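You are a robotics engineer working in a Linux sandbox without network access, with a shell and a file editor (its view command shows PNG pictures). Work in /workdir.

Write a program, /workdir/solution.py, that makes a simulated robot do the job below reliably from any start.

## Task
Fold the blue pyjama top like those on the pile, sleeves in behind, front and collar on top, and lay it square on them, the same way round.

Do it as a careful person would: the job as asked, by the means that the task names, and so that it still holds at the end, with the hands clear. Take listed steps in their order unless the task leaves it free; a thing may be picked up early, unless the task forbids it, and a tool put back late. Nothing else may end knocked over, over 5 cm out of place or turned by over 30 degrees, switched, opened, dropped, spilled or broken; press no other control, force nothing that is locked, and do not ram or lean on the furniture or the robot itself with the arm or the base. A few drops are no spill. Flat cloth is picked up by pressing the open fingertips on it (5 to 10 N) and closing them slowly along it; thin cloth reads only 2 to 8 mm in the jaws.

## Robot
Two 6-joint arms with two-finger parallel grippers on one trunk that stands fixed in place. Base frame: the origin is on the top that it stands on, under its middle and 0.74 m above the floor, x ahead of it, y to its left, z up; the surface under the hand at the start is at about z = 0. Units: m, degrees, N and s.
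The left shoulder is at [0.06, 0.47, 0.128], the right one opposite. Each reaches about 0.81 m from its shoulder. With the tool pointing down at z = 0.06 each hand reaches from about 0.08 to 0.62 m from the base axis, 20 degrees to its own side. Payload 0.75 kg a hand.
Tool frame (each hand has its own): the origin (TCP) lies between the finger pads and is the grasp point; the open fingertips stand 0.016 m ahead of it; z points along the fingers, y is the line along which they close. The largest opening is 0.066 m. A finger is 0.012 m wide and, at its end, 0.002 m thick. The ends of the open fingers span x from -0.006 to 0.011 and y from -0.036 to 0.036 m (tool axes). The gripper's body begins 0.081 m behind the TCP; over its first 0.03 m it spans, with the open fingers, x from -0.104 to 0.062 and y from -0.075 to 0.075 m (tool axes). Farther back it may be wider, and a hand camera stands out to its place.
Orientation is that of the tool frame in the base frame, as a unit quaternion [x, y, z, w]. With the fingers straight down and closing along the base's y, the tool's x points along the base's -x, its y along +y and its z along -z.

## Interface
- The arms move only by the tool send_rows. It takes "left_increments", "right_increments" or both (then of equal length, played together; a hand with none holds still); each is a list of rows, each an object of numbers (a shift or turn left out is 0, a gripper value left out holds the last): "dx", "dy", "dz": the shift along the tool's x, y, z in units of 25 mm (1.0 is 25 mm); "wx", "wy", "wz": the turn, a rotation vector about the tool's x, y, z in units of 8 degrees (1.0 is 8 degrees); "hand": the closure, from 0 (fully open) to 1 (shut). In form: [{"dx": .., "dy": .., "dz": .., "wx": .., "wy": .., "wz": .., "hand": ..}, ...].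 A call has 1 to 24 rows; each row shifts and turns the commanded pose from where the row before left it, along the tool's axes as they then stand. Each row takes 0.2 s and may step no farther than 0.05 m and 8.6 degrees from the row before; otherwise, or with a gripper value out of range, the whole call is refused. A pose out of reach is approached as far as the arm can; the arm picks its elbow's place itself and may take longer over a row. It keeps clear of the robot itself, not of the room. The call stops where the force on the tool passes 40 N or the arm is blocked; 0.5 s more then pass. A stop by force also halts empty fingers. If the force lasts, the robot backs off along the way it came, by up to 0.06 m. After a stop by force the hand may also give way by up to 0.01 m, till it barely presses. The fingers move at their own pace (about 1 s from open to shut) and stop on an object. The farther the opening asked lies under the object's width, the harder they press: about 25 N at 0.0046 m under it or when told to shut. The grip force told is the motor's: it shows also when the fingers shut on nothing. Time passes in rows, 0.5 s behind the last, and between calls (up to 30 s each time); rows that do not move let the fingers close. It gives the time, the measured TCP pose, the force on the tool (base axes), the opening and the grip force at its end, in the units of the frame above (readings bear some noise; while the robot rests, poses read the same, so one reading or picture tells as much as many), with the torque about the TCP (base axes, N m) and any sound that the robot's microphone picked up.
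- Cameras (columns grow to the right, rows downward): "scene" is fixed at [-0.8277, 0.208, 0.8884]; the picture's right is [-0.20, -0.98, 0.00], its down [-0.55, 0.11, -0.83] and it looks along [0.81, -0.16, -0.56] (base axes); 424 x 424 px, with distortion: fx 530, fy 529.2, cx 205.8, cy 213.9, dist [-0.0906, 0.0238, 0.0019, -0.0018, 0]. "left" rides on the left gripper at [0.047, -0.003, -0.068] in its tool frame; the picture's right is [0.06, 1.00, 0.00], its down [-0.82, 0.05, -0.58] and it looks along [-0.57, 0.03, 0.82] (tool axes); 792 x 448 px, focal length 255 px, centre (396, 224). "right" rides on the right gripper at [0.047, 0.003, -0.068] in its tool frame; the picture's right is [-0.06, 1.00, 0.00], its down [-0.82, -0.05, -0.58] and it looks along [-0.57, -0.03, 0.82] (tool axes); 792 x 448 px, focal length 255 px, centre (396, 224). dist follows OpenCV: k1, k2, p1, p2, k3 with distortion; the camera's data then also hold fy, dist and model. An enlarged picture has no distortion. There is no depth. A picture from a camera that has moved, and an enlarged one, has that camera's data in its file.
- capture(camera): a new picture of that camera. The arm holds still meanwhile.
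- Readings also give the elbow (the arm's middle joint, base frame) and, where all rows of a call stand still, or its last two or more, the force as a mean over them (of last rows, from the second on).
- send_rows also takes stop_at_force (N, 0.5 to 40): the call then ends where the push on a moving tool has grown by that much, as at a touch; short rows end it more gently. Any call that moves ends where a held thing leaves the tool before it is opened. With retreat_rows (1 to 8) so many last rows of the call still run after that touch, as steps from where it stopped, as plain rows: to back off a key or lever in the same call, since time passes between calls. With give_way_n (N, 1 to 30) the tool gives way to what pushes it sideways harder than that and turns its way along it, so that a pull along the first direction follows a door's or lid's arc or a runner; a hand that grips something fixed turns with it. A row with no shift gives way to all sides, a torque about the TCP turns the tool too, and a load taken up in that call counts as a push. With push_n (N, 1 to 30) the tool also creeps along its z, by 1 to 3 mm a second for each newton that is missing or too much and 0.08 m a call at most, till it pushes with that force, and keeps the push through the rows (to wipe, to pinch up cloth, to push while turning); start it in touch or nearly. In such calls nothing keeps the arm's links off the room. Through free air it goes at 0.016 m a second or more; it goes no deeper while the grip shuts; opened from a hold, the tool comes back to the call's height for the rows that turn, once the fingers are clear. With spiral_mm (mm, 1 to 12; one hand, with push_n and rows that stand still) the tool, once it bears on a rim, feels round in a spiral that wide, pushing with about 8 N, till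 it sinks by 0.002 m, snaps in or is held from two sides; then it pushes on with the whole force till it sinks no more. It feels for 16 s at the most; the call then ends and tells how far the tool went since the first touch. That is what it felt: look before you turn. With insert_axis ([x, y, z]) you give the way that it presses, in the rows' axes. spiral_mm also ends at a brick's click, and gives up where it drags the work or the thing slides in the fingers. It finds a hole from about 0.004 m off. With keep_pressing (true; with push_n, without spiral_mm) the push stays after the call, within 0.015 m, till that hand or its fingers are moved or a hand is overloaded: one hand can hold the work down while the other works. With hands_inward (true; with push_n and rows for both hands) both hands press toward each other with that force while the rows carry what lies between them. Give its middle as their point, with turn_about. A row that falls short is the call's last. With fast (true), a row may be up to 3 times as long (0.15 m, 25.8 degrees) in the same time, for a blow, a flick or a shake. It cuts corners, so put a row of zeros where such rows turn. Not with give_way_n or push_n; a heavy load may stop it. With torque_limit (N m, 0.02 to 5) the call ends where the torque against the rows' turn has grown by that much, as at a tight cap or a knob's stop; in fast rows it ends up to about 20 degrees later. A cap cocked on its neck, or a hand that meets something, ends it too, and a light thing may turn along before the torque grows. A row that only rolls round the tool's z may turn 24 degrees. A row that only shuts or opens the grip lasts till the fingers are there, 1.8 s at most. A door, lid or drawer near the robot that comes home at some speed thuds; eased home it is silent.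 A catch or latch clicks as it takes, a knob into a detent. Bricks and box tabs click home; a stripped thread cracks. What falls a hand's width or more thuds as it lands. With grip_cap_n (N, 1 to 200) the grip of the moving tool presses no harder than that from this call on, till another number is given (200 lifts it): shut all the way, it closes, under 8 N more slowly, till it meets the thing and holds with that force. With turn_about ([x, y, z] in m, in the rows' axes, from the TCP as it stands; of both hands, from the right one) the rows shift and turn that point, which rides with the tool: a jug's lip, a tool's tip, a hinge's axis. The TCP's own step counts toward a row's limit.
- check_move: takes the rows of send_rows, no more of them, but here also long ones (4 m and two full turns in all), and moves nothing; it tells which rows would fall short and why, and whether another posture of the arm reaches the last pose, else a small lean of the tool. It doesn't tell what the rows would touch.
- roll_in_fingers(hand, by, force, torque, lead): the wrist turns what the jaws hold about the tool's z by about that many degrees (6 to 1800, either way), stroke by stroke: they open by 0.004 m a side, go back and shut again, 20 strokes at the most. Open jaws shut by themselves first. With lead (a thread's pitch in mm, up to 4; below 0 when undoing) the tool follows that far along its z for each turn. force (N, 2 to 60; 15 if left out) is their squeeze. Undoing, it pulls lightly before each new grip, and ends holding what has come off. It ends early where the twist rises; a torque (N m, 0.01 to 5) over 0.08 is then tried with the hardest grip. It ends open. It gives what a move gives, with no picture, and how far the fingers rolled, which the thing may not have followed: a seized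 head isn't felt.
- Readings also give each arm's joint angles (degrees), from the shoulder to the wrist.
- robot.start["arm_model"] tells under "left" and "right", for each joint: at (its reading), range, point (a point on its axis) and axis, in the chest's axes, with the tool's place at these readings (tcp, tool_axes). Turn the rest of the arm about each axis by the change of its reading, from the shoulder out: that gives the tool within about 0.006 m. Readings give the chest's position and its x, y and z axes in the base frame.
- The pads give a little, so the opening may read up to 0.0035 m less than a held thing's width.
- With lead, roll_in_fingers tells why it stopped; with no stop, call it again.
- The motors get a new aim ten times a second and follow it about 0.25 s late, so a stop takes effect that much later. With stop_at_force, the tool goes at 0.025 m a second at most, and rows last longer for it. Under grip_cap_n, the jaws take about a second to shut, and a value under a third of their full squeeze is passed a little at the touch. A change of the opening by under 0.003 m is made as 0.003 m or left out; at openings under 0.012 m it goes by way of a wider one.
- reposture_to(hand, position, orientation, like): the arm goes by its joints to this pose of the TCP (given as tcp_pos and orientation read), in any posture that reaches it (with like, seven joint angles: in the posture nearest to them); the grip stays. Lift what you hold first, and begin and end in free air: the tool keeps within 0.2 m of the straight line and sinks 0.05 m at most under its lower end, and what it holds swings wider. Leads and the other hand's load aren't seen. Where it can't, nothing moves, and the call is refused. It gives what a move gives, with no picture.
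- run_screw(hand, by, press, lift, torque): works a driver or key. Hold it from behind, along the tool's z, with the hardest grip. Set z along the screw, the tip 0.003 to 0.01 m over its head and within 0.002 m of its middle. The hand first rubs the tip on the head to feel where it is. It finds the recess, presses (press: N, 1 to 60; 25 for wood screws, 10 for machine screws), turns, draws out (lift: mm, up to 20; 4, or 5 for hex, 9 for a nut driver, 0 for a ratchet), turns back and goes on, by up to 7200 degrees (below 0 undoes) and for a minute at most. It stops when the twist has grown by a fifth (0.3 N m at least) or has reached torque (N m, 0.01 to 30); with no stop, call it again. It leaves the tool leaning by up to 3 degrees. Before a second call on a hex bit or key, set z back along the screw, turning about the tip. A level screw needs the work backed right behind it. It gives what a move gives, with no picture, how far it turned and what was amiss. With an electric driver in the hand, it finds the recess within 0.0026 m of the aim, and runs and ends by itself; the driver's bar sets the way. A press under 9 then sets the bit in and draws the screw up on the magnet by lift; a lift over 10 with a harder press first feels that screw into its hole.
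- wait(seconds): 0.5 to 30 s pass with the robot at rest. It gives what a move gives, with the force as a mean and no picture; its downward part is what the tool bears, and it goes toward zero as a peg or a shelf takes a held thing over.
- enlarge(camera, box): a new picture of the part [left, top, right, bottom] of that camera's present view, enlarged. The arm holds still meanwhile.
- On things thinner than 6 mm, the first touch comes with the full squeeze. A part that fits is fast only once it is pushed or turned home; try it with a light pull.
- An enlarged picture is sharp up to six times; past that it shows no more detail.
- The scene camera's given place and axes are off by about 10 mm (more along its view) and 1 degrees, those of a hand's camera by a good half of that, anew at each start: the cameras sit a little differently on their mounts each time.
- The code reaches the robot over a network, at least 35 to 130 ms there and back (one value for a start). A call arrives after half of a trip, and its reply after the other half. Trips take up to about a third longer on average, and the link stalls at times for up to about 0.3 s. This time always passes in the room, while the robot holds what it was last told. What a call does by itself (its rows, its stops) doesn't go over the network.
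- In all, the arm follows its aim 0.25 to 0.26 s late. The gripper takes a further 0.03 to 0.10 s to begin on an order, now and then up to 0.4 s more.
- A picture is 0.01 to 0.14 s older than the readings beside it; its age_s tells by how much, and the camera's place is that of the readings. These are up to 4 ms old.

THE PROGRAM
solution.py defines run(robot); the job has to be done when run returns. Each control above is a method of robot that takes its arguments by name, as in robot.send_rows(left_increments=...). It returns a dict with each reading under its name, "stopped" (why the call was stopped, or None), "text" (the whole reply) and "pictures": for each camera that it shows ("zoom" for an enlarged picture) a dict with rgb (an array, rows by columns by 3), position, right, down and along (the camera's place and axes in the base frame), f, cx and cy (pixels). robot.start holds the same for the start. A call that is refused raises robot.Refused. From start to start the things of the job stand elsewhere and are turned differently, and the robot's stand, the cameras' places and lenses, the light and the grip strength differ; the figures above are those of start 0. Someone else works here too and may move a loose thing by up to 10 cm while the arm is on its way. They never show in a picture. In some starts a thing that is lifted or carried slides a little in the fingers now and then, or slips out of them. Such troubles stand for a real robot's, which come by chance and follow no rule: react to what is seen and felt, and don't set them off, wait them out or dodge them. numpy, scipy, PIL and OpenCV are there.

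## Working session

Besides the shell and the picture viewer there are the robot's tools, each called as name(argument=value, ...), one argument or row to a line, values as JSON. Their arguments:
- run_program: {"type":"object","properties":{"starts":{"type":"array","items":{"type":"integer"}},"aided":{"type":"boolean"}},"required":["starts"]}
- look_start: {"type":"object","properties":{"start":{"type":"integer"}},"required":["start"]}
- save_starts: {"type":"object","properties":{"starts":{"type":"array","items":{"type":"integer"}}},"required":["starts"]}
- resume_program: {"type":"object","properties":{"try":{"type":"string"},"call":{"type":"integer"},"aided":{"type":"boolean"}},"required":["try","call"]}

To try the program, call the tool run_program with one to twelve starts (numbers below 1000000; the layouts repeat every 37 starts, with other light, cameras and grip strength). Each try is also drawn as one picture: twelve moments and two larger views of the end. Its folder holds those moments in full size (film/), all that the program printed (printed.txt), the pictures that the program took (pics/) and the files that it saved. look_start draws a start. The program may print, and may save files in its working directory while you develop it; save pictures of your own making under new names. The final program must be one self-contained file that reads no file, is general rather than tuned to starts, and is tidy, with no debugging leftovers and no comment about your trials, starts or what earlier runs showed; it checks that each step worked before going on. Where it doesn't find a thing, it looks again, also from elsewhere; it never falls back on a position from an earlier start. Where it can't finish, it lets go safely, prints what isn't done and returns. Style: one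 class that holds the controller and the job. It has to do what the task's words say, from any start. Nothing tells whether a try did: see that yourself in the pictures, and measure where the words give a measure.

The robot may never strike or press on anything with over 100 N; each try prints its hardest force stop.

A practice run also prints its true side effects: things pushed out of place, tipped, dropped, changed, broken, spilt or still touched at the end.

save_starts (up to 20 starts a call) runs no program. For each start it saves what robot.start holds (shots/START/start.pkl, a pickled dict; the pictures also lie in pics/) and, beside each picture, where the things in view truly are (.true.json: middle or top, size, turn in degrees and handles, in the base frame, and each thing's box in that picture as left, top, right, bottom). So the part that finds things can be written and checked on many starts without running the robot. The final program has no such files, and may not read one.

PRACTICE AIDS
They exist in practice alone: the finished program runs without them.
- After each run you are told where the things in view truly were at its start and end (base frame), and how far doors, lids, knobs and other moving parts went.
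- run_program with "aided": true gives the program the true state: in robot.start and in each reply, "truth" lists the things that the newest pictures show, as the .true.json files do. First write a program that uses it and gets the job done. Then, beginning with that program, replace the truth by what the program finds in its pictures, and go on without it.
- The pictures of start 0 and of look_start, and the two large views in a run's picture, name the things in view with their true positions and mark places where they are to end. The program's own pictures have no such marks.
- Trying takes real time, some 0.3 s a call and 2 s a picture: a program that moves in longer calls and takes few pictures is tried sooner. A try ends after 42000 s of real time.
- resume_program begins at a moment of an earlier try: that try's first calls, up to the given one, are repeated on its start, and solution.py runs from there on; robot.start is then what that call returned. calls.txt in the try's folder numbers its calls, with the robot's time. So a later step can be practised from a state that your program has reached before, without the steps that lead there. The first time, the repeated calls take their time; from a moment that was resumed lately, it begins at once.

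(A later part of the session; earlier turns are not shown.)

```bash
cd /workdir && cat src/b_ctrl.py
```

```text
class Folder:
    """The arms' controller and the folding job."""

    def __init__(self, robot):
        self.robot = robot
        self.state = robot.start
        self.errors = {hand: np.zeros(12) for hand in SIDES}
        self.command = {hand: self.read_pose(hand) for hand in SIDES}
        self.seat = {}
        for hand in SIDES:
            p, axes = self.command[hand]
            picture = robot.start["pictures"][hand]
            self.seat[hand] = (axes.T @ (picture["position"] - p), axes.T @ self.camera_axes(picture))
        self.white = {hand: None for hand in SIDES}
        self.brightest = {hand: np.zeros((448, 792), np.float32) for hand in SIDES}
        self.pile = None  # x, y and yaw of the pile as last seen
        self.pile_home = None  # where the pile belongs, while it stands elsewhere
        self.side = 1  # the sign of y on the pile's side of the table
        self.edge = WORK_DEPTH  # x of the table's far edge
        self.cloth = np.zeros(MAP_SHAPE, bool)  # the cells that the blue top covered at the last look
        self.push_table = None

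    # ------------------------------------------------------------------- poses

    def read_pose(self, hand):
        return (np.array(self.state[hand + "_tcp_pos"], float),
                Rotation.from_quat(self.state[hand + "_orientation"]).as_matrix())

    def true_joints(self, hand, pose):
        q = inverse(hand, *pose)
        if np.isnan(q).any():
            q = np.array(self.state[hand + "_joint angles"])[[0, 1, 3, 4, 5, 6]]
        return q + self.errors[hand][:6]

    def pose(self, hand):
        """Where the hand truly is."""
        return forward(hand, self.true_joints(hand, self.read_pose(hand)))

    def aim(self, hand):
        """Where the hand is told to be, in true terms."""
        return forward(hand, self.true_joints(hand, self.command[hand]))

    def gap(self, hand):
        return self.state[hand + "_finger_gap"]

    @staticmethod
    def cheapest(hand, p, axes, cost):
        """Of many poses, the one of least cost that the arm reaches."""
        p, axes = np.broadcast_to(p, axes.shape[:-1]).reshape(-1, 3), axes.reshape(-1, 3, 3)
        cost = np.where(reaches(hand, p, axes), np.ravel(cost), np.inf)
        if not np.isfinite(cost).any():
            raise GiveUp(f"the {hand} hand cannot reach {p[0].round(2)}")
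        return p[cost.argmin()], axes[cost.argmin()]

    def nearest(self, hand, p, axes):
        """The pose, leant over as little as the arm demands."""
        tilt, swing = np.meshgrid(np.arange(0, 112, 2.0), np.arange(-180, 180, 30.0))
        toward = rot(2, heading(p - SHOULDER[hand]) + swing)
        turned = toward @ rot(1, -tilt) @ np.swapaxes(toward, -1, -2) @ axes
        return self.cheapest(hand, p, turned, tilt * (1 + 0.3 * np.abs(np.sin(np.radians(swing)))))

    def facing(self, hand, p, lean=0.0):
        """A pose in the arm's own plane that leans outward by about lean."""
        return self.nearest(hand, np.asarray(p, float), tool(heading(p - SHOULDER[hand]), lean))

    def home(self, hand):
        return self.facing(hand, [0.30, 0.36 * SIGN[hand], 0.32])

    def aside(self, hand):
        return self.facing(hand, [0.33, 0.52 * SIGN[hand], 0.36], 20)

    def lifted(self, hands, height):
        return {hand: self.nearest(hand, self.aim(hand)[0] + height * UP, self.aim(hand)[1]) for hand in hands}

    def pinch_pose(self, hand, xy, along, lean, play):
        """A pose on xy that leans along a heading and closes across it, give or take play degrees."""
        yaw, tilt, roll = np.meshgrid(np.arange(-play, play + 1, 10.0), np.arange(-40, 41, 5.0), [0, 180])
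        p, axes = touching(xy, tool(along + yaw, tilt, roll))
        cost = np.abs(tilt - lean) + 0.5 * np.abs(yaw) + 0.15 * np.abs(inverse(hand, p, axes)[..., 5])
        return self.cheapest(hand, p, axes, np.where(reaches(hand, p + 0.07 * UP, axes), cost, np.inf))

    @staticmethod
    def pair(offers):
        """Of each hand's offers (positions, axes, costs), the cheapest two that are in reach and clear of each other."""
        poses, costs = {}, {}
        for hand, (p, axes, cost) in offers.items():
            lowest = (arm_balls(hand, p, axes)[0][..., 2] - BALL_RADII).min(-1)
            cost = cost + 8 * (45 - inverse(hand, p, axes)[:, 2]).clip(0) ** 2
            order = np.argsort(cost)
            order = order[(reaches(hand, p, axes) & (lowest > np.minimum(p[:, 2] - 0.03, 0.12)))[order]]
            order = np.r_[order[:30], order[30:430:8]]
            poses[hand], costs[hand] = (p[order], axes[order]), cost[order]
        room = separation([part[:, None] for part in poses["left"]], poses["right"])
        total = np.where(room > 0.022, costs["left"][:, None] + costs["right"], np.inf)
        if not np.isfinite(total).any():
            raise GiveUp("the hands cannot reach there together")
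        chosen = np.unravel_index(total.argmin(), total.shape)
        return {hand: (poses[hand][0][index], poses[hand][1][index]) for hand, index in zip(SIDES, chosen)}

    def carrying(self, points, along, before):
        """Poses that hold cloth at two points with the jaws across a heading, upright and like those before."""
        tilt, swing, yaw = (a.ravel() for a in np.meshgrid(np.arange(0, 111, 5.0), np.arange(0, 360, 15.0), [-16, 0, 16]))
        tilt, swing, yaw = (a[(tilt > 0) | (swing == 0)] for a in (tilt, swing, yaw))
        axes = rot(2, along + swing) @ rot(1, -tilt) @ rot(2, -swing) @ tool(yaw)
        cost = tilt ** 2 * (1 + 0.5 * np.sin(np.radians(swing)) ** 2) + 3 * yaw ** 2
        turn = {hand: np.degrees(Rotation.from_matrix(before[hand][1].T @ axes).magnitude()) for hand in SIDES}
        return self.pair({hand: (points[hand] - 0.008 * axes[..., 2], axes, cost + 0.5 * turn[hand] ** 2) for hand in SIDES})

    # ------------------------------------------------------------------ motion

    def play(self, paths, grip=None, **options):
        """Send each hand through its true poses, one a row. Tells whether it got there."""
        rows = {hand: [forward(hand, inverse(hand, *pose) - self.errors[hand][:6]) for pose in path]
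                for hand, path in paths.items()}
        if any(np.isnan(p).any() for hand in rows for p, _ in rows[hand]):
            raise GiveUp("a hand's way leaves its reach")
        count = len(next(iter(rows.values())))
        closure = [None] * count if grip is None else np.broadcast_to(grip, count)
        for first in range(0, count, 24):
            increments = {hand + "_increments": [self.row(hand, pose, shut) for pose, shut in
                                                 zip(rows[hand][first:first + 24], closure[first:])] for hand in rows}
            self.state = self.robot.send_rows(**increments, **options)
            if not self.follow(paths):
                return False
        return True

    def row(self, hand, pose, closure):
        p, axes = self.command[hand]
        shift = axes.T @ (pose[0] - p) / 0.025
        turn = Rotation.from_matrix(axes.T @ pose[1]).as_rotvec(degrees=True) / 8
        self.command[hand] = pose
        row = dict(zip(("dx", "dy", "dz", "wx", "wy", "wz"), map(float, (*shift, *turn))))
        return row if closure is None else dict(row, hand=float(closure))

    def follow(self, hands):
        """Take over the measured pose as the command where the robot has done so."""
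        astray = any(np.linalg.norm(self.read_pose(hand)[0] - self.command[hand][0]) > 0.045 for hand in hands)
        if self.state["stopped"] or astray or "measured one" in self.state["text"]:
            for hand in hands:
                self.command[hand] = self.read_pose(hand)
            return False
        return True

    @staticmethod
    def swinging(hand, start, end):
        """A curve (from 0..1 to poses) on which the joints turn evenly."""
        qa, qb = inverse(hand, *start), inverse(hand, *end)
        return lambda t: forward(hand, qa + t[:, None] * (qb - qa))

    def straight(self, hand, start, end):
        """A curve on which the TCP keeps to a line."""
        spin = Rotation.from_matrix(start[1].T @ end[1]).as_rotvec()

        def curve(t):
            axes = start[1] @ Rotation.from_rotvec(t[:, None] * spin).as_matrix()
            if np.linalg.norm(spin) > np.radians(75):
                axes = self.swinging(hand, start, end)(t)[1]
            return start[0] + t[:, None] * (end[0] - start[0]), axes
        return curve

    def route(self, goals, shape, step, turn):
        """Rows through successive goals ({hand: pose}), none longer than step and turn."""
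        now = {hand: self.aim(hand) for hand in SIDES if any(hand in goal for goal in goals)}
        paths = {hand: [] for hand in now}
        fine = np.linspace(0, 1, 25)
        for goal in goals:
            curves = {hand: shape(hand, now[hand], goal.get(hand, now[hand])) for hand in now}
            effort = np.full(len(fine) - 1, 1e-9)
            for p, axes in (curve(fine) for curve in curves.values()):
                angle = np.degrees(Rotation.from_matrix(np.swapaxes(axes[:-1], 1, 2) @ axes[1:]).magnitude())
                effort = np.max([effort, np.linalg.norm(np.diff(p, axis=0), axis=1) / step, angle / turn], axis=0)
            total = np.r_[0, np.cumsum(effort)]
            times = np.interp(np.linspace(0, total[-1], int(np.ceil(total[-1])) + 1)[1:], total, fine)
            for hand in now:
                paths[hand] += zip(*curves[hand](times))
                now[hand] = paths[hand][-1]
        return paths

    def move(self, *goals, step=0.04, grip=None):
        return self.play(self.route(goals, self.straight, step, 7.5), grip)

    def is_free(self, paths):
        """Whether ways keep off the robot, off each other and above the things on the table."""
        poses = {hand: [np.array(part) for part in zip(self.aim(hand), *paths.get(hand, []))] for hand in SIDES}
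        rooms = [separation(poses["left"], poses["right"]) - 0.03]
        for hand in paths:
            centres = arm_balls(hand, *poses[hand])[0]
            rooms += [clearance(hand, *poses[hand]) - 0.012, (centres[..., 2] - BALL_RADII).min(-1) - 0.125,
                      WORK_DEPTH - (centres[..., 0] + BALL_RADII).max(-1)]
        return all(room.min() > min(0, room[0], room[-1]) - 0.008 for room in rooms) and rooms[0][-1] > -0.02

    def travel(self, goal, grip=None):
        """Go quickly through free air: at once, one hand after the other, or by way of home."""
        for _ in range(3):
            singles = [{hand: pose} for hand, pose in goal.items()]
            homes = {hand: self.home(hand) for hand in SIDES}
            for stages, shape in itertools.product(([goal], singles, singles[::-1], [homes, goal]),
                                                   (self.swinging, self.straight)):
                paths = self.route(stages, shape, 0.08, 17.0)
                if self.is_free(paths):
                    break
            else:
                paths = self.route([homes, goal], self.swinging, 0.08, 17.0)
            if self.play({hand: path + path[-1:] for hand, path in paths.items()}, grip, fast=True):
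                return
        raise GiveUp("the arms are blocked")

    def hold_still(self, hands, closure, **options):
        return self.play({hand: [self.aim(hand)] * len(closure) for hand in hands}, closure, **options)

    def press(self, hands, closure, force):
        """Push the fingertips down while the jaws take the given closures."""
        before = {hand: self.command[hand] for hand in hands}
        if self.hold_still(hands, closure, push_n=force):
            for hand, (p, axes) in before.items():
                self.command[hand] = (p + axes[:, 2] * ((self.read_pose(hand)[0] - p) @ axes[:, 2] + 0.008), axes)

    def holding(self):
        return all(self.gap(hand) > HELD for hand in SIDES)

    def pinch(self, poses, openings, force=6.0, least=HELD):
        """Press on the poses and gather cloth, from ever wider openings till each hand holds enough. Tells if they do."""
        hands = list(poses)
        self.travel({hand: self.nearest(hand, p + 0.1 * UP, axes) for hand, (p, axes) in poses.items()},
                    closure_for(openings[0]))
        for opening in openings:
            start = closure_for(opening)
            if any(self.gap(hand) < 0.012 for hand in hands):
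                self.hold_still(hands, [start])
            self.move(*[{hand: (poses[hand][0] + z * UP, poses[hand][1]) for hand in hands} for z in (0.02, 0.002)],
                      step=0.03)
            self.press(hands, np.r_[np.full(4, start), np.linspace(start, 1, 2 + int(opening / 0.025))[1:]], force)
            if any(self.gap(hand) > 0.012 for hand in hands):
                self.hold_still(hands, [1.0, 1.0])
            hands = [hand for hand in hands if self.gap(hand) < least]
            if not hands:
                break
        return not hands

    def release(self, opening, rise=0.09):
        self.hold_still(SIDES, np.full(2, closure_for(opening)))
        self.move(self.lifted(SIDES, rise))

    # ----------------------------------------------------------------- cameras

    @staticmethod
    def camera_axes(picture):
        return Rotation.from_matrix(np.c_[picture["right"], picture["down"], picture["along"]]).as_matrix()

    def camera(self, hand, q, errors):
        """True place and axes of a hand's camera for joint readings q."""
        p, axes = forward(hand, q + errors[:6])
        place, turn = self.seat[hand]
        return p + axes @ (place + errors[6:9] / 1000), axes @ turn @ Rotation.from_rotvec(errors[9:], True).as_matrix()

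    def look(self, hand, box=None):
        """A picture of a hand's camera, whole or a box enlarged, with the camera's true pose."""
        if box is None:
            picture = self.robot.capture(camera=hand)["pictures"][hand]
        else:
            picture = self.robot.enlarge(camera=hand, box=box)["pictures"]["zoom"]
        axes = self.camera_axes(picture) @ self.seat[hand][1].T
        q = self.true_joints(hand, (picture["position"] - axes @ self.seat[hand][0], axes)) - self.errors[hand][:6]
        view = dict(hand=hand, q=q, rgb=picture["rgb"], f=picture["f"],
                    centre=np.array([picture["cx"], picture["cy"]]) - 0.5)
        view["origin"], view["axes"] = self.camera(hand, q, self.errors[hand])
        view["white"] = self.table_colour(view)
        return view

    def settle_at(self, poses):
        self.travel(poses, 0.0)
        self.state = self.robot.wait(seconds=0.5)

    def table_colour(self, view):
        """The bare table's colour in a picture; its last known colour if too little of it shows."""
        rows, cols = np.mgrid[2:view["rgb"].shape[0]:4, 2:view["rgb"].shape[1]:4]
        spots = on_plane(view, np.stack([cols, rows], -1))
        rgb = view["rgb"][rows, cols].astype(np.float32) + 1
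        known = self.white[view["hand"]]
        tint = rgb / (1.0 if known is None else known / known.max())
        grey = tint.max(-1) < (1.35 if known is None else 1.15) * tint.min(-1)
        grey &= (np.abs(spots[..., 0] - 0.18) < 0.18) & (np.abs(spots[..., 1]) < 0.6)
        grey &= rgb.mean(-1) > 0.5 * np.percentile(rgb.mean(-1), 90)
        if grey.sum() > 500:
            self.white[view["hand"]] = np.median(rgb[grey], axis=0)
        elif known is None:
            return np.percentile(rgb, 85, axis=(0, 1)).astype(np.float32)
        return self.white[view["hand"]]

    @staticmethod
    def box_around(pixels, margin):
        """The smallest box of the picture's shape that holds the pixels."""
        low, high = np.min(pixels, 0) - margin, np.max(pixels, 0) + margin
        size = np.array([792, 448]) * np.clip(((high - low) / [792, 448]).max(), 0.2, 1.0)
        corner = np.clip((low + high - size) / 2, 0, [792, 448] - size)
        return [int(round(v)) for v in (*corner, *(corner + size))]

    def poses_that_show(self, hand, place, radius):
        """Joint angles, drawn at random, at which the camera sees a disc on the table clear of the fingers."""
        random = np.random.default_rng(0)
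        p = random.uniform([0.12, -0.1, 0.16], [0.44, 0.62, 0.42], (30000, 3)) * [1, SIGN[hand], 1]
        axes = tool(heading(p - SHOULDER[hand]) + random.uniform(-60, 60, len(p)), random.uniform(-35, 45, len(p)),
                    random.uniform(-120, 120, len(p)))
        rim = place + at(radius * direction(np.arange(0, 360, 90)), 0.0)
        seen = (rim - (p + axes @ self.seat[hand][0])[:, None]) @ axes @ self.seat[hand][1]
        u, v = np.moveaxis(seen[..., :2] / np.maximum(seen[..., 2:], 1e-3), -1, 0)
        shows = ((np.abs(u) < 1.2) & (v > -0.82) & ((v < -0.25) | (np.abs(u) < 0.4 + 0.3 * v)) & (v < 0.6)).all(-1)
        p, axes = p[shows], axes[shows]
        q = inverse(hand, p, axes)
        easy = (q[:, 4] > 20) & (np.abs(q[:, 3]) < 60) & (np.abs(q[:, 5]) < 130) & ((p - HAND * axes[..., 2])[:, 0] > 0.15)
        return q[easy & reaches(hand, p, axes, 0.04)]

    # ------------------------------------------------------------- calibration

    def sight_pile(self, hand):
        """Picture the pile. Gives its rough place and, if they show, its stars' pixels."""
        view = self.look(hand)
        self.brightest[hand] = np.maximum(self.brightest[hand], sum(colours(view)) / 3)
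        pink = largest_blob(closed(pink_mask(colours(view)), 2))
        if pink.sum() < 250:
            return None, None
        pixels = np.argwhere(pink)[:, ::-1]
        place = on_plane(view, pixels, 0.045).mean(0)
        view = self.look(hand, self.box_around(pixels, 8))
        match = match_stars(view, largest_blob(pink_mask(colours(view))), 0.048)
        if match is None:
            return place, None
        return place, dict(view, rgb=None, stars=match[0], pixels=match[1])

    def find_pile(self):
        """Search the table with both cameras for the pile."""
        for x, y, yaw in ((0.30, 0.34, -10), (0.20, 0.25, -20), (0.40, 0.45, 0), (0.32, 0.15, -60)):
            self.travel({hand: (np.array([x, y * SIGN[hand], 0.33]), tool(yaw * SIGN[hand], -2)) for hand in SIDES}, 0)
            places = [self.sight_pile(hand)[0] for hand in SIDES]
            places = [place for place in places if place is not None]
            if places:
                return max(places, key=lambda place: abs(place[1]))
        raise GiveUp("no pile is in sight")

    @staticmethod
    def star_points(pile):
        return STARS @ rot(2, pile[2]).T + [pile[0], pile[1], 0.0]

    def star_rays(self, hand, q, errors, points):
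        origin, axes = self.camera(hand, q, errors)
        v = (points - origin) @ axes
        return v[:, :2] / v[:, 2:]

    def telling_poses(self, hand, place, count):
        """Poses that show the pile and together tell most about the arm's errors."""
        points = self.star_points([place[0], place[1], 0.0])
        offers = []
        for q in self.poses_that_show(hand, place, 0.1)[:120]:
            base = self.star_rays(hand, q, np.zeros(12), points)
            slope = [self.star_rays(hand, q, 0.01 * e * ERROR_SPREAD, points) - base for e in np.eye(12)]
            slope += [self.star_rays(hand, q, np.zeros(12), points + 0.001 * e) - base for e in np.eye(3)[:2]]
            slope = np.array(slope).reshape(14, -1) / 0.01 / 0.003
            offers.append((q, slope @ slope.T))
        chosen, knowledge = [], np.eye(14)
        while offers and len(chosen) < count:
            q, gain = offers.pop(int(np.argmax([np.linalg.slogdet(knowledge + gain)[1] for _, gain in offers])))
            chosen.append(q)
            knowledge = knowledge + gain
        ordered = [inverse(hand, *self.aim(hand))]
        while chosen:
            ordered.append(chosen.pop(int(np.argmin([np.abs(q - ordered[-1]).max() for q in chosen]))))
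        return [forward(hand, q) for q in ordered[1:]]

    def fit_errors(self, sights):
        """Fit both arms' errors and the pile's pose to the sights. Gives each sight's miss in degrees."""
        first = sights[0]
        tips = {hand: finger_tips(self.brightest[hand]) for hand in SIDES}
        yaw, shift = fit_rigid(STARS[first["stars"], :2], on_plane(first, first["pixels"], 0.048)[:, :2])

        def misses(x):
            points = self.star_points(x[24:])
            return [self.star_rays(s["hand"], s["q"], x[12 * SIDES.index(s["hand"]):][:12], points[s["stars"]])
                    - (s["pixels"] - s["centre"]) / s["f"] for s in sights]

        def residuals(x):
            parts = [miss.ravel() / 0.003 for miss in misses(x)] + [x[:24] / np.tile(ERROR_SPREAD, 2)]
            for hand, errors in zip(SIDES, x[:24].reshape(2, 12)):
                if tips[hand] is not None:
                    place, turn = self.seat[hand]
                    v = (FINGER_TIPS - place - errors[6:9] / 1000) @ turn
                    v = v @ Rotation.from_rotvec(errors[9:], True).as_matrix()
                    seen = (tips[hand] - [395.5, 223.5]) / 255.3
                    parts.append((v[:, :2] / v[:, 2:] - seen).ravel() / 0.006)
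            return np.concatenate(parts)

        x = np.r_[np.zeros(24), shift, yaw]
        for loss in ("linear", "soft_l1"):
            x = least_squares(residuals, x, loss=loss, f_scale=2.0, x_scale="jac", max_nfev=30).x
        self.errors = dict(zip(SIDES, x[:24].reshape(2, 12)))
        self.pile = x[24:]
        return np.array([np.degrees(np.abs(miss).mean()) for miss in misses(x)])

    def gather_sights(self):
        """Look at the print on the pile from many poses of each arm."""
        place, sights = self.find_pile(), []
        for hand in sorted(SIDES, key=lambda hand: -SIGN[hand] * place[1]):
            self.travel({OTHER[hand]: self.aside(OTHER[hand]), hand: self.home(hand)})
            for pose in self.telling_poses(hand, place, 8):
                self.settle_at({hand: pose})
                sights += filter(None, self.sight_pile(hand)[1:])
            if sights:
                self.fit_errors(sights)
                place = at(self.pile, 0.045)
        return sights

    def calibrate(self):
        """Learn where hands, cameras and the pile truly are."""
        for _ in range(3):
            self.errors = {hand: np.zeros(12) for hand in SIDES}
            sights = self.gather_sights()
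            if len(sights) >= 8:
                misses = self.fit_errors(sights)
                good = [sight for sight, miss in zip(sights, misses) if miss < 0.3]
                if len(good) >= len(sights) - 2 and all(sum(s["hand"] == hand for s in good) >= 4 for hand in SIDES):
                    return self.fit_errors(good)
        raise GiveUp("the cameras cannot be calibrated on the pile")

    # ------------------------------------------------------ the table from above

    def from_above(self, view, z):
        """A picture laid onto the map of the table: its colours, and where it shows anything."""
        pixels, depth = project(view, at(MAP, z))
        pixels = pixels.astype(np.float32)
        rgb = cv2.remap(view["rgb"].astype(np.float32) / view["white"], pixels, None, cv2.INTER_LINEAR)
        free = (~grown(self.brightest[view["hand"]] < 0.55, 4)).astype(np.uint8)
        shown = cv2.remap(free, pixels, None, cv2.INTER_NEAREST) > 0
        return rgb, shown & (depth > 0.05) & (pixels > 1).all(-1) & (pixels < [790, 446]).all(-1)

    def overlook(self, hand, spot):
        """A pose whose camera sees a band along x through the spot, clear of the fingers."""
        tilt, height, back = np.meshgrid(np.arange(-4, 56, 4), np.arange(0.32, 0.53, 0.03), [0.0, 0.04, 0.08, 0.12])
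        axes = tool(-90 * SIGN[hand], tilt)
        ray = axes @ rot(1, -8) @ UP
        p = at(spot + back[..., None] * unit([0.28, 0.25 * SIGN[hand]] - spot), 0.0)
        p = p + ray * (height / ray[..., 2])[..., None] - axes @ self.seat[hand][0]
        return self.cheapest(hand, p, axes, np.abs(tilt) - 120 * height + 500 * back)

    def survey(self, centre):
        """The table from above around a spot, each cell from its steepest view. Notes where the blue top lies."""
        steepest, mosaic = np.zeros(MAP_SHAPE), np.zeros(MAP_SHAPE + (3,), np.float32)
        bare = np.zeros(MAP_SHAPE, bool)
        for inner in SIDES:
            offsets = {hand: SIGN[hand] * (0.08 if hand == inner else 0.31) for hand in SIDES}
            self.settle_at({hand: self.overlook(hand, centre + np.array([0.0, offsets[hand]])) for hand in SIDES})
            for hand in SIDES:
                view = self.look(hand)
                rgb, shown = self.from_above(view, 0.004)
                steep = shown * view["origin"][2] / np.linalg.norm(MAP - view["origin"][:2], axis=2).clip(0.05)
                steep[grown(opened((rgb.max(2) < 0.3) & ~blue_mask(rgb), 4), 3)] *= 0.01
                mosaic[steep > steepest] = rgb[steep > steepest]
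                steepest = np.maximum(steepest, steep)
                bare |= (steep > 1.2) & (rgb.min(2) > 0.4) & ~grown(solid(blue_mask(rgb) | ~shown), 2)
        self.cloth = largest_blob(opened(solid(blue_mask(mosaic)) & ~bare, 2))
        return mosaic

    def overhead(self, hand, place, height):
        """A pose whose camera looks down on a place from straight above, or nearly, between the open fingers."""
        yaw, tilt, far = np.meshgrid(np.arange(0, 360, 15.0), np.arange(0, 40, 3.0), height + np.array([0, -0.03, -0.06]))
        toward = rot(2, heading(place - SHOULDER[hand]))
        axes = toward @ rot(1, -tilt) @ toward.T @ tool(yaw, 16)
        p = place - far[..., None] * (axes @ rot(1, -16) @ UP) - axes @ self.seat[hand][0]
        q = inverse(hand, p, axes)
        return self.cheapest(hand, p, axes, tilt - 150 * far + 0.04 * (np.abs(q[..., 3]) + np.abs(q[..., 5])))
```

```bash
cd /workdir && cat src/c1_push.py src/c2_spread.py src/c3_fold.py
```

```text
    # -------------------------------------------------------- sliding the pile

    def viewpoint(self, hand, radius):
        """Poses from which a hand looks steeply down on the pile, with the other one out of its way."""
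        place = at(self.pile, PILE_TOP)
        q = self.poses_that_show(hand, place, radius)
        if not len(q):
            return {hand: self.home(hand)}
        p, axes = forward(hand, q)
        slant = np.linalg.norm((p + axes @ self.seat[hand][0] - place)[:, :2], axis=1) / p[:, 2]
        best = np.argmin(slant + np.abs(q - inverse(hand, *self.aim(hand))).max(1) / 400)
        return {hand: (p[best], axes[best]), OTHER[hand]: self.aside(OTHER[hand])}

    def locate_pile(self, hand):
        """See where the pile now stands by its outline, from more than one side if need be."""
        for viewer, radius in ((hand, 0.14), (hand, 0.18), (OTHER[hand], 0.16)):
            self.settle_at(self.viewpoint(viewer, radius))
            rgb, shown = self.from_above(self.look(viewer), 0.045 if self.cloth.any() else 0.07)
            inside = pink_mask(np.moveaxis(rgb, -1, 0)) | green_mask(rgb) | (blue_mask(rgb) & ~self.cloth.any())
            found = fit_square(solid(inside & shown), shown & ~grown(self.cloth, 5), self.pile)
            if found is not None:
                self.pile = found
                return
        raise GiveUp("the pile is not in sight")

    def push_styles(self, tips):
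        """For fingertip poses (x, y, heading), a bit for each of the PUSH_STYLES in which a hand can stand there."""
        corner, size, shape = np.array([-0.12, -0.7, 0.0]), np.array([0.02, 0.02, 15.0]), (33, 71, 24)
        if self.push_table is None:
            grid = np.moveaxis(np.indices(shape), 0, -1) * size + corner
            self.push_table = np.zeros(shape, np.uint8)
            for bit, (hand, style) in enumerate(PUSH_STYLES):
                fit = [reaches(hand, *pushing_pose(grid, style, z), 0.018) for z in (PUSH_LEVEL, 0.11)]
                self.push_table[fit[0] & fit[1]] |= 1 << bit
            self.push_table[[0, -1]] = self.push_table[:, [0, -1]] = 0
        x, y, turn = np.moveaxis(np.rint((tips - corner) / size).astype(int), -1, 0)
        return self.push_table[x.clip(0, shape[0] - 1), y.clip(0, shape[1] - 1), turn % shape[2]]

    def pile_room(self):
        """A function that tells how much room piles have from everything else and from the table's edge."""
        taken = self.cloth | (np.linalg.norm(MAP, axis=2) < POST_FOOT[0]) | (np.abs(MAP[..., 0] - 0.24) > 0.31)
        for hand in SIDES:
            taken |= np.linalg.norm(MAP - SHOULDER[hand][:2], axis=2) < ARM_BASE[0] - 0.01
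        distance = CELL * (ndimage.distance_transform_edt(~taken) - ndimage.distance_transform_edt(taken))
        rim = np.array([(a, b) for a in np.linspace(-1, 1, 5) for b in np.linspace(-1, 1, 5) if 1 in (abs(a), abs(b))])

        def room(piles):
            points = piles[..., None, :2] + HALF * rim @ rot(2, -piles[..., 2])[..., :2, :2]
            return np.minimum(on_map(distance, points).min(-1), self.edge - 0.07 - piles[..., 0])
        return room

    def plan_push(self, goal):
        """The first of the fewest pushes that take the pile to the goal: its side, curve, length and styles."""
        room = self.pile_room()
        margin = min(0.022, room(self.pile) - 0.003, room(goal) - 0.003)
        off_cloth = ~grown(self.cloth, 22)
        side, curve, length = np.meshgrid(np.arange(4), PUSH_CURVES, np.arange(0, 0.25, 0.015), indexing="ij")
        piles, firsts, seen, best = self.pile[None], None, set(), (pose_miss(self.pile, goal) - 0.01, None)
        for depth in range(7):
            ends, tips = pushed(piles[:, None, None, None], side, curve, length)
            tips[..., 0, :2] -= 0.035 * direction(tips[..., 0, 2])
            styles = self.push_styles(tips) * on_map(off_cloth, tips) * (room(ends) > margin)
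            styles = np.bitwise_and.accumulate(styles, axis=-1) * (length > 0)
            found = np.nonzero(styles)
            ends = ends[found]
            if not len(ends):
                break
            if firsts is None:
                firsts = np.c_[side[found[1:]], curve[found[1:]], length[found[1:]], styles[found]]
            else:
                firsts = firsts[found[0]]
            miss = pose_miss(ends, goal) + 0.004 * depth
            if miss.min() < best[0]:
                best = (miss.min(), firsts[miss.argmin()])
            if best[0] < 0.016 + 0.004 * depth:
                break
            order = np.argsort(miss)
            cells = np.rint(at(ends[order], wrap(ends[order, 2] - goal[2])) / [0.02, 0.02, 8]) @ [1e6, 1e3, 1]
            fresh = [index for index in np.sort(np.unique(cells, return_index=True)[1]) if cells[index] not in seen]
            seen.update(cells[fresh[:600]])
            piles, firsts = ends[order[fresh[:600]]], firsts[order[fresh[:600]]]
        return best[1]

    def push(self, side, curve, length, styles):
        """Slide the pile along an arc with the tips of the open fingers. Gives the hand that did it."""
        ends, tips = pushed(self.pile, side, curve, np.linspace(0, length, 2 + int(length / 0.02)))
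        before, after = (at(tip[:2] - back * direction(tip[2]), tip[2])
                         for tip, back in ((tips[0], 0.035), (tips[-1], 0.02)))
        way = np.vstack([before, before, tips, after, after])
        levels = np.r_[0.11, np.full(len(way) - 2, PUSH_LEVEL), 0.11]
        offers = []
        for bit, (hand, style) in enumerate(PUSH_STYLES):
            if int(styles) >> bit & 1:
                p, axes = pushing_pose(way, style, levels)
                reach = np.linalg.norm(p - SHOULDER[hand], axis=1).max()
                offers.append((10 * (~reaches(hand, p, axes, 0.008)).sum() + reach + 0.08 * (bit // 2), hand, p, axes))
        _, hand, p, axes = min(offers, key=lambda offer: offer[0])
        poses = [{hand: self.nearest(hand, *pose)} for pose in zip(p, axes)]
        self.travel({**poses[0], OTHER[hand]: self.aside(OTHER[hand])}, 0.0)
        self.move(poses[1], step=0.03)
        self.move(*poses[2:-1], step=0.02)
        self.move(poses[-1])
        self.pile = ends[-1]
        return hand

    def slide_pile(self, goal, near_enough):
        """Push the pile to a pose, looking at it after every push. Tells whether it got there."""
        for _ in range(12):
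            plan = self.plan_push(goal) if pose_miss(self.pile, goal) > near_enough else None
            if plan is None:
                break
            self.locate_pile(self.push(*plan))
        return pose_miss(self.pile, goal) < 1.6 * near_enough

    # ------------------------------------------------------- spreading the top

    def take_cuffs(self):
        """Pinch the cloth at its two farthest ends."""
        spots = dict(zip(SIDES, farthest_spots(self.cloth)))
        return self.pinch({hand: self.pinch_pose(hand, spots[hand], heading(spots[OTHER[hand]] - spots[hand]), 20, 40)
                           for hand in SIDES}, (0.066, 0.066))

    def clothesline(self, x, y, z, half, lean=15):
        return {hand: self.facing(hand, [x, y + SIGN[hand] * half, z], lean) for hand in SIDES}

    def stretch(self, y):
        """Lift the cloth and draw it out between the hands, unless it pulls at them. Tells if both still hold it."""
        self.move(self.lifted(SIDES, 0.06), self.clothesline(0.3, y, 0.25, 0.15, 30), step=0.045)
        for half in (0.21, 0.25, 0.285, 0.315, HALF_SPAN):
            if not self.holding():
                return False
            self.move(self.clothesline(0.32, y, min(0.42, half + 0.12), half, 40), step=0.045)
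            if sum(SIGN[hand] * (self.aim(hand)[0] - self.pose(hand)[0])[1] for hand in SIDES) > 0.024:
                return False
        return self.holding()

    def spread(self, y, toward):
        """Hang the top by its cuffs and lay it down doubled over, its collar toward +x or -x. Tells if it held."""
        hem = 0.48 if toward > 0 and self.edge > 0.52 else min(0.19, self.edge - 0.25) + (0.245 if toward > 0 else 0)
        way = [self.clothesline(max(hem - toward * on, 0.125), y, z, HALF_SPAN) for on, z in SPREAD_WAY]
        way.append(self.clothesline(min(hem - toward * 0.22, self.edge - 0.12), y - 0.035 * self.side, 0.09, 0.235))
        if not (self.take_cuffs() and self.stretch(y) and self.move(way[0]) and self.move(*way[1:], step=0.035)):
            self.let_go()
            return False
        self.release(0.066)
        return True

    def see_top(self, y, toward):
        mosaic = self.survey(np.array([0.3, y]))
        return measure_top(self.cloth, mosaic, np.array([toward, 0.0]))

    def align(self, top):
        """Draw the yoke over the body by both sides of its collar, till that lies at the hem. Tells if both hands held."""
        along, shift = top["axes"][:, 0], top["length"] - top["star"] - COLLAR
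        yaw, tilt, roll = (a.ravel() for a in np.meshgrid([-10, 0, 10], np.arange(-40, 41, 5.0), [0, 180]))
        offers = {}
        for sign in (1, -1):
            out = sign * top["axes"][:, 1]
            spot = top["origin"] + (top["star"] + NECK_PINCH[0]) * along + NECK_PINCH[1] * out
            p, axes = touching(spot, tool(heading(-out) + yaw, tilt, roll))
            hand = SIDES[int(out[1] < 0)]
            offers[hand] = (p, axes, tilt ** 2 + yaw ** 2 + 0.05 * inverse(hand, p, axes)[:, 5] ** 2)
        poses = self.pair(offers)
        held = self.pinch(poses, NECK_OPENINGS, NECK_FORCE)
        if held:
            self.draw_yoke([{hand: self.nearest(hand, p + at(on * along, z) + [0, 0.003 * SIGN[hand], 0], axes)
                             for hand, (p, axes) in poses.items()} for on, z in ALIGN_WAY(shift)])
        self.release(0.03)
        return held

    def draw_yoke(self, way):
        self.move(*way, step=0.025)

    def let_go(self):
        """Lower what the hands hold, open them and lift them clear."""
        if any(HELD < self.gap(hand) < 0.02 for hand in SIDES):
            low = {hand: self.aim(hand)[0] for hand in SIDES}
            self.move({hand: self.facing(hand, [0.28, np.clip(p[1], -0.4, 0.4), min(p[2], 0.12)], 15)
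                       for hand, p in low.items()})
        self.release(0.066)

    # --------------------------------------------------- folding onto the pile

    def spot_pile(self):
        """See exactly where the pile stands, by its print."""
        for hand in sorted(SIDES, key=lambda hand: -SIGN[hand] * self.side):
            self.settle_at(self.viewpoint(hand, 0.12))
            sight = self.sight_pile(hand)[1]
            if sight:
                seen = [on_plane(sight, pixel, STARS[star, 2])[:2] for pixel, star in zip(sight["pixels"], sight["stars"])]
                yaw, shift = fit_rigid(STARS[sight["stars"], :2], np.array(seen))
                self.pile = np.r_[shift, yaw]
                return
        self.locate_pile(hand)

    def fold_onto_pile(self, top):
        """Pinch the top along one side fold, hang it over the pile and lay it down in pleats. Tells if it held."""
        toward = top["axes"][:, 0]
        sign = 1 if top["axes"][1, 1] * self.side > 0 else -1
        inner = SIDES[self.side > 0]
        ends = {inner: min(top["star"] + LINE_ENDS[1], top["length"] - 0.02), OTHER[inner]: LINE_ENDS[0]}
        start, span = heading(toward), ends[inner] - ends[OTHER[inner]]
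        behind = 180 * (toward[0] < 0)
        lying, goal = top["origin"] + top["length"] / 2 * toward, start + wrap(self.pile[2] + 90 - start)
        yaw, lean = (a.ravel() for a in np.meshgrid(np.arange(-30, 31, 5.0), np.arange(-45, 46, 2.5)))
        last = grips = self.pair({hand: (*touching(top["origin"] + top["axes"] @ [ends[hand], sign * SIDE_FOLD],
                                                   tool(start + behind + yaw, lean)), lean ** 2 + 4 * yaw ** 2)
                                  for hand in SIDES})
        stages = [[(lying + share * ([0.29, 0.0] - lying), start + share * (goal - start), *place)
                   for share, *place in RISE]]
        stages += [[(self.pile[:2], goal, across, on, PILE_TOP + z, tilt) for across, on, z, tilt in stage]
                   for stage in [HANG] + PLEATS]
        for stage in stages:
            for index, (middle, angle, across, on, z, tilt) in enumerate(stage):
                centre = middle + (on + ends[inner] - span / 2 - top["length"] / 2) * direction(angle)
                centre = at(centre + across * sign * direction(angle + 90), z)
                half = at(direction(angle) * np.sqrt((span + LINE_PULL) ** 2 - tilt ** 2), -tilt) / 2
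                last = stage[index] = self.carrying({inner: centre + half, OTHER[inner]: centre - half},
                                                    angle + behind, last)
        if not self.pinch(grips, LINE_OPENINGS, least=ALL_LAYERS):
            self.release(0.066)
            return False
        self.move(*stages[0], step=0.04)
        self.move(*stages[1], step=0.02)
        self.lay(stages[2:])
        held = self.holding()
        self.hold_still(SIDES, [0.6, 0.6])
        if SWEEP:
            self.move({hand: self.nearest(hand, self.aim(hand)[0] + at(SWEEP * sign * direction(goal + 90), 0.0),
                                          self.aim(hand)[1]) for hand in SIDES}, step=0.015)
        self.move({hand: self.nearest(hand, self.aim(hand)[0] - 0.04 * self.aim(hand)[1][:, 2], self.aim(hand)[1])
                   for hand in SIDES})
        self.move(self.lifted(SIDES, 0.08))
        return held

    def lay(self, pleats):
        self.state = self.robot.wait(seconds=1.0)
        self.move(*sum(pleats, []), step=0.022)
```

```bash
cd /workdir && cat src/dev.py src/e14.py build.sh; ls tools; cat tools/pk.py
```

```text
import time, pickle, traceback
np.set_printoptions(precision=3, suppress=True, linewidth=220)
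_print = print
LOG = None
def print(*a, **k):
    global LOG
    if __name__ == "sol":
        return _print(*a, **k)
    LOG = LOG or open("log.txt", "w")
    _print(*a, **k, file=LOG); LOG.flush()
KNOWN = ("t:", "left_", "right_", "chest", "left joints", "right joints")
class Spy:
    def __init__(s, robot):
        s.r = robot; s.start = robot.start; s.Refused = robot.Refused; s.n = 0; s.T = {}; s.t0 = time.time(); s.t = 0; s.note(robot.start)
    def note(s, out):
        for t in out.get("truth") or []: s.T[t["name"].replace("folded ", "").split()[0]] = t
    def __getattr__(s, name):
        def call(**kw):
            out = getattr(s.r, name)(**kw); s.n += 1
            s.t = out.get("t", s.t); s.note(out)
            extra = [l for l in out["text"].split("\n") if not l.startswith(KNOWN) and l != "taken" and not l.startswith("stops so far")]
            if extra and name not in ("check_move", "enlarge"): print(f"   #{s.n} {name} {[k for k in kw if 'incr' not in k]}:", " | ".join(extra)[:400])
            return out
        return call
class DevFolder(Folder):
    tag = "top"
    def __init__(s, robot):
        s.resumed = robot.start["t"] > 1
        if not s.resumed:
            return super().__init__(Spy(robot))
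        import glob
        s.robot, s.state, s.push_table = Spy(robot), robot.start, None
        f = sorted(glob.glob(f"/workdir/runs/*_start{s.number()}/k*_{robot.start['t']:.1f}.pkl"))[-1]; print("resumed", f)
        k = pickle.load(open(f, "rb")); s.__dict__.update(k); s.robot.n = k["n"]; s.robot.T = {**k.get("T", {}), **s.robot.T}; s.state = k.get("state") or s.state
        s.brightest = {h: v.astype("f4") / 100 for h, v in s.brightest.items()}; s.mosaic = s.mosaic.astype("f4") / 180
    def blue(s): return s.robot.T.get("blue")
    def true_pile(s, name="pink"):
        t = s.robot.T.get(name); return np.r_[t["centre"][:2], t["yaw"]] if t else np.zeros(3)
    def show(s, tag):
        print(f"[{tag}] #{s.robot.n} t={s.robot.t} wall={time.time()-s.robot.t0:.0f}", *[f"| {h[0]} {s.pose(h)[0]} e{((s.pose(h)[0]-s.aim(h)[0])*1000).round()} F{s.state[h+'_force']} g{s.gap(h)*1000:.1f}" for h in SIDES])
    def tell(s):
        b = s.blue()
        if b: print("      truth", b["own_corners"], b["neck"], b["top_z"], b["corners"])
    def scene(s, tag, c=(0.3, 0, 0.1), rad=0.45):
        p = s.robot.start["pictures"]["scene"]
        v = np.array(c) - p["position"]; z = v @ p["along"]
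        u, w = p["cx"] + p["f"] * (v @ p["right"]) / z, p["cy"] + p["f"] * (v @ p["down"]) / z; r = min(p["f"] * rad / z, 212)
        u, w = np.clip([u, w], r, 424 - r)
        im = s.robot.enlarge(camera="scene", box=[int(b) for b in (u - r, w - r, u + r, w + r)])["pictures"]["zoom"]["rgb"]
        s.save(tag, im); s.show(tag); s.tell()
    def number(s):
        import os
        return int(os.getcwd().split("start")[-1]) if "start" in os.getcwd() else s.fake_number
    def draw(s, tag, mosaic, marks=(), mask=None):
        im = np.ascontiguousarray(np.clip(mosaic * 220, 0, 255).astype(np.uint8))
        cv2.imwrite(f"m{s.robot.n:03d}_{tag}.png", np.clip(mosaic * 180, 0, 255).astype(np.uint8)[..., ::-1])
        if mask is not None: cv2.drawContours(im, cv2.findContours(mask.astype("u1"), 0, 1)[0], -1, (255, 140, 0), 1)
        b = s.blue(); pt = lambda p: tuple(int(round(c)) for c in to_cell(np.array(p)))
        for k, p in enumerate(b["own_corners"] + [b["neck"]] if b else []): cv2.circle(im, pt(p), 2, (255, 0, 0) if k < 2 else (255, 255, 0), -1)
        for p in marks: cv2.circle(im, pt(p), 3, (0, 255, 0), 1)
        im[::50, ::50] = 0
        s.save(tag, im.transpose(1, 0, 2)[::-1, ::-1][30:390, 50:650])
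    def survey(s, centre):
        m = super().survey(np.array(centre[:2], float)); s.draw(s.tag, m, mask=s.cloth); s.show(s.tag); s.tell(); s.mosaic = m; s.keep(); return m
    def calibrate(s):
        m = super().calibrate(); s.show("cal"); print("misses", m.round(2), "pile", s.pile, "true", s.true_pile()); return m
    def push(s, *plan):
        h = super().push(*plan); print("push", np.array(plan), h, "expect", s.pile); return h
    def locate_pile(s, hand):
        super().locate_pile(hand); print(f"   t={s.robot.t} seen", s.pile, "pink", s.true_pile(), "green", s.true_pile("green"))
    def play(s, paths, grip=None, **options):
        P = {h: [np.array(a) for a in zip(s.aim(h), *paths.get(h, []))] for h in SIDES}
        sep = separation(P["left"], P["right"]).min(); cl = min(clearance(h, *P[h]).min() for h in paths)
        if not (sep > 0.008 and cl > 0.002): print(f"   !! #{s.robot.n + 1} separation {sep:.3f} clearance {cl:.3f}")
        return super().play(paths, grip, **options)
    def keep(s):
        k = {a: b for a, b in s.__dict__.items() if a not in ("robot", "push_table", "resumed")}
        k.update(brightest={h: (s.brightest[h] * 100).clip(0, 255).astype("u1") for h in SIDES}, mosaic=(s.mosaic * 180).clip(0, 255).astype("u1"), n=s.robot.n, T=s.robot.T, state={a: b for a, b in s.state.items() if a != "pictures"})
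        pickle.dump(k, open(f"k{s.robot.n:03d}_{s.robot.t:.1f}.pkl", "wb"))
    def save(s, tag, im):
        cv2.imwrite(f"s{s.robot.n:03d}_{tag}.jpg", np.ascontiguousarray(im[..., ::-1]))
def run(robot):
    f = DevFolder(robot)
    try:
        experiment(f)
    except Exception:
        print(traceback.format_exc()); _print(traceback.format_exc()[-300:])
def _stretch(s, y):
    r = Folder.stretch(s, y); s.show(f"stretch {r}"); s.tell(); return r
def _pinch(s, *a, **k):
    r = Folder.pinch(s, *a, **k); s.show(f"pinch {r}"); return r
def _press(s, hands, closure, force):
    Folder.press(s, hands, closure, force); print(f"      press #{s.robot.n}", round((1 - closure[0]) * 66), {h: round(s.gap(h) * 1000, 1) for h in hands})
def _inpile(s, pts):
    p = s.true_pile(); return ((np.array(pts)[:, :2] - p[:2]) @ rot(2, p[2])[:2, :2] * 1000).round().astype(int).tolist()
def _both(s, tag):
    s.save(tag, np.hstack([s.look(h)["rgb"][:400, 146:646] for h in SIDES])); s.show(tag); b = s.blue()
    print("      in pile: hands", s.inpile([s.pose(h)[0] for h in SIDES]), "cuffs/shoulders/neck", s.inpile(b["own_corners"] + [b["neck"]]), "z", [round(1000 * c[2]) for c in b["own_corners"] + [b["neck"]]])
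def _lay(s, pleats):
    s.state = s.robot.wait(seconds=1.0); s.scene("hang", at(s.pile, 0.3), 0.38); s.both("z0")
    for k, part in enumerate(pleats):
        s.move(*part, step=0.022); s.both(f"z{k + 1}")
def _zoom(s, h, rad=0.15):
    v = s.look(h); px = project(v, at(s.pile[:2] + rad * 1.1 * direction(np.arange(0, 360, 30)), 0.06))[0]
    return s.look(h, s.box_around(px, 0))
def _finish(s, sides=True):
    h = SIDES[s.side < 0]
    s.settle_at({h: s.overhead(h, at(s.pile, 0.07), 0.42), OTHER[h]: s.aside(OTHER[h])}); v = s.zoom(h); ims = [s.rectified(v)]; views = [v]
    for h in (h, OTHER[h]) if sides else ():
        place = at(s.pile, 0.06); q = s.poses_that_show(h, place, 0.13)
        if not len(q): continue
        p, axes = forward(h, q); d = p + axes @ s.seat[h][0] - place; k = np.argmin(d[:, 2] / np.linalg.norm(d[:, :2], axis=1) + 0.5 * np.abs(axes[:, 2, 1]))
        s.settle_at({h: (p[k], axes[k]), OTHER[h]: s.aside(OTHER[h])}); v = s.zoom(h); views.append(v)
        im = (v["rgb"].astype("f4") / v["white"] * 220).clip(0, 255).astype("u1"); H, W = im.shape[:2]
        ims.append(cv2.resize(im[:, W // 7:-W // 7], (430, 340), interpolation=cv2.INTER_AREA))
    s.travel({h: s.aside(h) for h in SIDES}); s.save("end", np.hstack(ims)); pickle.dump((views, s.pile, s.true_pile(), s.blue()), open(f"v{s.robot.n:03d}.pkl", "wb"))
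    b = s.blue()
    if b: print("RESULT corners", s.inpile(b["corners"]), "own", s.inpile(b["own_corners"] + [b["neck"]]), "centre", s.inpile([b["centre"]]), b["centre"][2], "top", b["top_z"], "open", b["lies_open"], "pile", s.true_pile(), s.true_pile("green"))
def _rectified(s, v, z=0.07):
    p = s.true_pile(); g = np.stack(np.meshgrid(np.arange(-170, 170), -np.arange(-170, 170)), -1) * 0.001
    px = project(v, at(g @ rot(2, p[2])[:2, :2].T + s.pile[:2], z))[0].astype("f4")
    im = np.ascontiguousarray((cv2.remap(cv2.GaussianBlur(v["rgb"].astype("f4"), (0, 0), 0.7) / v["white"], px, None, cv2.INTER_LINEAR) * 220).clip(0, 255).astype("u1"))
    cv2.rectangle(im, (68, 68), (272, 272), (255, 0, 0), 1); return im
def _carrying(s, points, along, before):
    try: r = Folder.carrying(s, points, along, before)
    except GiveUp: print("!! carry", points, along); raise
    if __name__ == "sol": print("      carry", *[f"{h[0]} {points[h]} tilt {np.degrees(np.arccos(-r[h][1][2, 2])):.0f} q {inverse(h, *r[h]).round()}" for h in SIDES])
    return r
for _n in "stretch pinch press inpile both lay zoom finish rectified carrying".split(): setattr(DevFolder, _n, globals()["_" + _n])
def good_top(top): return bool(top) and 0.17 < top["length"] < 0.28 and top["waves"].max() < 0.015
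def aligned(top): return good_top(top) and abs(top["length"] - top["star"] - COLLAR) < 0.02 and 0.185 < top["length"] < 0.22
def tell_top(top): print("TOP", {k: np.round(v, 3).tolist() if k != "shoulders" else np.round(list(v.values()), 3).tolist() for k, v in top.items()} if top else None)
def prepare(f):
    """Up to the aligned top and the staged pile."""
    if not f.resumed:
        f.calibrate(); f.side = 1 if f.pile[1] > 0 else -1
        f.tag = "heap"; m = f.survey([0.3, -0.08 * f.side]); f.edge = far_edge(m); print("edge", f.edge)
    y, toward = -0.115 * f.side, -f.side
    stand = np.array([min(0.26, f.edge - 0.12), 0.205 * f.side, 90 + 90 * f.side])
    if not f.resumed:
        f.locate_pile(SIDES[f.side < 0]); f.pile_home = f.pile.copy()
        if f.pile_room()(stand) > 0.03:
            print("OUT", f.slide_pile(stand, 0.022), f.true_pile()); f.survey([0.3, y])
    top = measure_top(f.cloth, f.mosaic, np.array([toward, 0.0])) if f.resumed else None
    for k in range(2):
        if good_top(top): break
        print("spread", f.spread(y, toward)); f.tag = "L"; top = f.see_top(y, toward); tell_top(top)
    for k in range(2):
        if aligned(top) or not good_top(top): break
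        print("align", f.align(top)); f.tag = "A"; top = f.see_top(y, toward); tell_top(top)
    if not aligned(top): return None
    if pose_miss(f.pile, stand) > 0.035:
        print("OUT late", f.slide_pile(stand, 0.022), f.true_pile()); top = f.see_top(y, toward); tell_top(top)
    f.spot_pile(); print("pile", f.pile, f.true_pile())
    return top
def tilted(stages, k): return [[(a, o + (0.4 * k if z > 0.35 else 0), z, k * np.clip((z - 0.2) / 0.25, 0, 1)) for a, o, z, t in st] for st in stages]
G = PLEATS[:2] + [[(-0.09, 0, 0.18, 0), (-0.02, 0, 0.125, 0)], [(0.05, 0, 0.07, 0), (0.1, 0, 0.04, 0)]]
T = PLEATS[:2] + [[(-0.085, 0, 0.195, 0), (-0.01, 0, 0.165, 0)], [(0.06, 0, 0.11, 0), (0.095, 0, 0.06, 0), (0.105, 0, 0.04, 0)]]
VARS = [dict(), dict(PLEATS=G, SWEEP=0.025), dict(PLEATS=T, SWEEP=0.025), dict(PLEATS=tilted(PLEATS, -0.025), HANG=tilted([HANG], -0.025)[0], LINE_ENDS=(0.018, 0.085))]
STARTS = [149, 151, 155, 159, 162, 158, 163, 164, 152, 171, 173, 179]
PLAN = {n: VARS[k % 4] for k, n in enumerate(STARTS)}
def experiment(f):
    V = PLAN.get(f.number(), {}); globals().update({k: v for k, v in V.items() if k.isupper()}); print(V)
    top = prepare(f)
    if top: print("fold", f.fold_onto_pile(top)); f.finish()
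    if top and f.number() % 2:
        f.cloth[:] = False; print("BACK", f.slide_pile(f.pile_home, 0.022)); f.finish(False)
#!/bin/bash
# build.sh EXPERIMENT : development build
cd /workdir; cat src/a_head.py src/b_ctrl.py src/c[0-9]_*.py src/dev.py src/$1.py > solution.py; cp solution.py tools/sol.py; python3 -m py_compile solution.py && date
cal.py
cal2.py
cal3.py
cal4.py
caldata.pkl
devlib.py
dl.py
e1.py
e2.py
e3.py
fake.py
fitbody.py
kin.py
mont.py
pk.py
replay.py
sol.py
t11.py
t12.py
t6.py
t7.py
t8.py
t_tips.py
tab.py
tr.py
"""pk.py RUN tags height out starts... : tag or tag#k (k-th) or tag* (all)."""
import sys,glob; sys.path.insert(0,'/workdir/tools')
from mont import mont
import cv2
def pick(run,s,tags,crop=(90,510,30,330)):
    out=[]
    for t in tags:
        every=t.endswith('*'); t,_,k=t.rstrip('*').partition('#')
        fs=sorted(glob.glob(f'/workdir/runs/{run}_start{s}/s*_{t}.jpg'))
        for f in (fs if every else fs[int(k or 0):][:1]):
            im=cv2.imread(f)
            if im.shape[1]==600: im=im[crop[2]:crop[3], crop[0]:crop[1]].copy()
            k=im.shape[0]/360
            cv2.putText(im,f"{s} {f.split('/')[-1][1:-4]}",(3,int(18*k)),0,0.6*k,(0,0,255),1+int(k>1.5))
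            out.append((f,im))
    return [im for f,im in sorted(out,key=lambda a:a[0])]
def sheet(ims,out,h,W=1900):
    rows=[[]]; w=0
    for im in ims:
        if im is None: rows.append([]); w=0; continue
        iw=im.shape[1]*h/im.shape[0]
        if w+iw>W: rows.append([]); w=0
        rows[-1].append(im); w+=iw
    mont(rows,f'/workdir/v/{out}.png',h)
if __name__=="__main__":
    run,tags,h,out=sys.argv[1],sys.argv[2].split(','),int(sys.argv[3]),sys.argv[4]
    sheet(sum([pick(run,s,tags)+([None] if len(tags)>2 else []) for s in sys.argv[5:]],[]),out,h)
```

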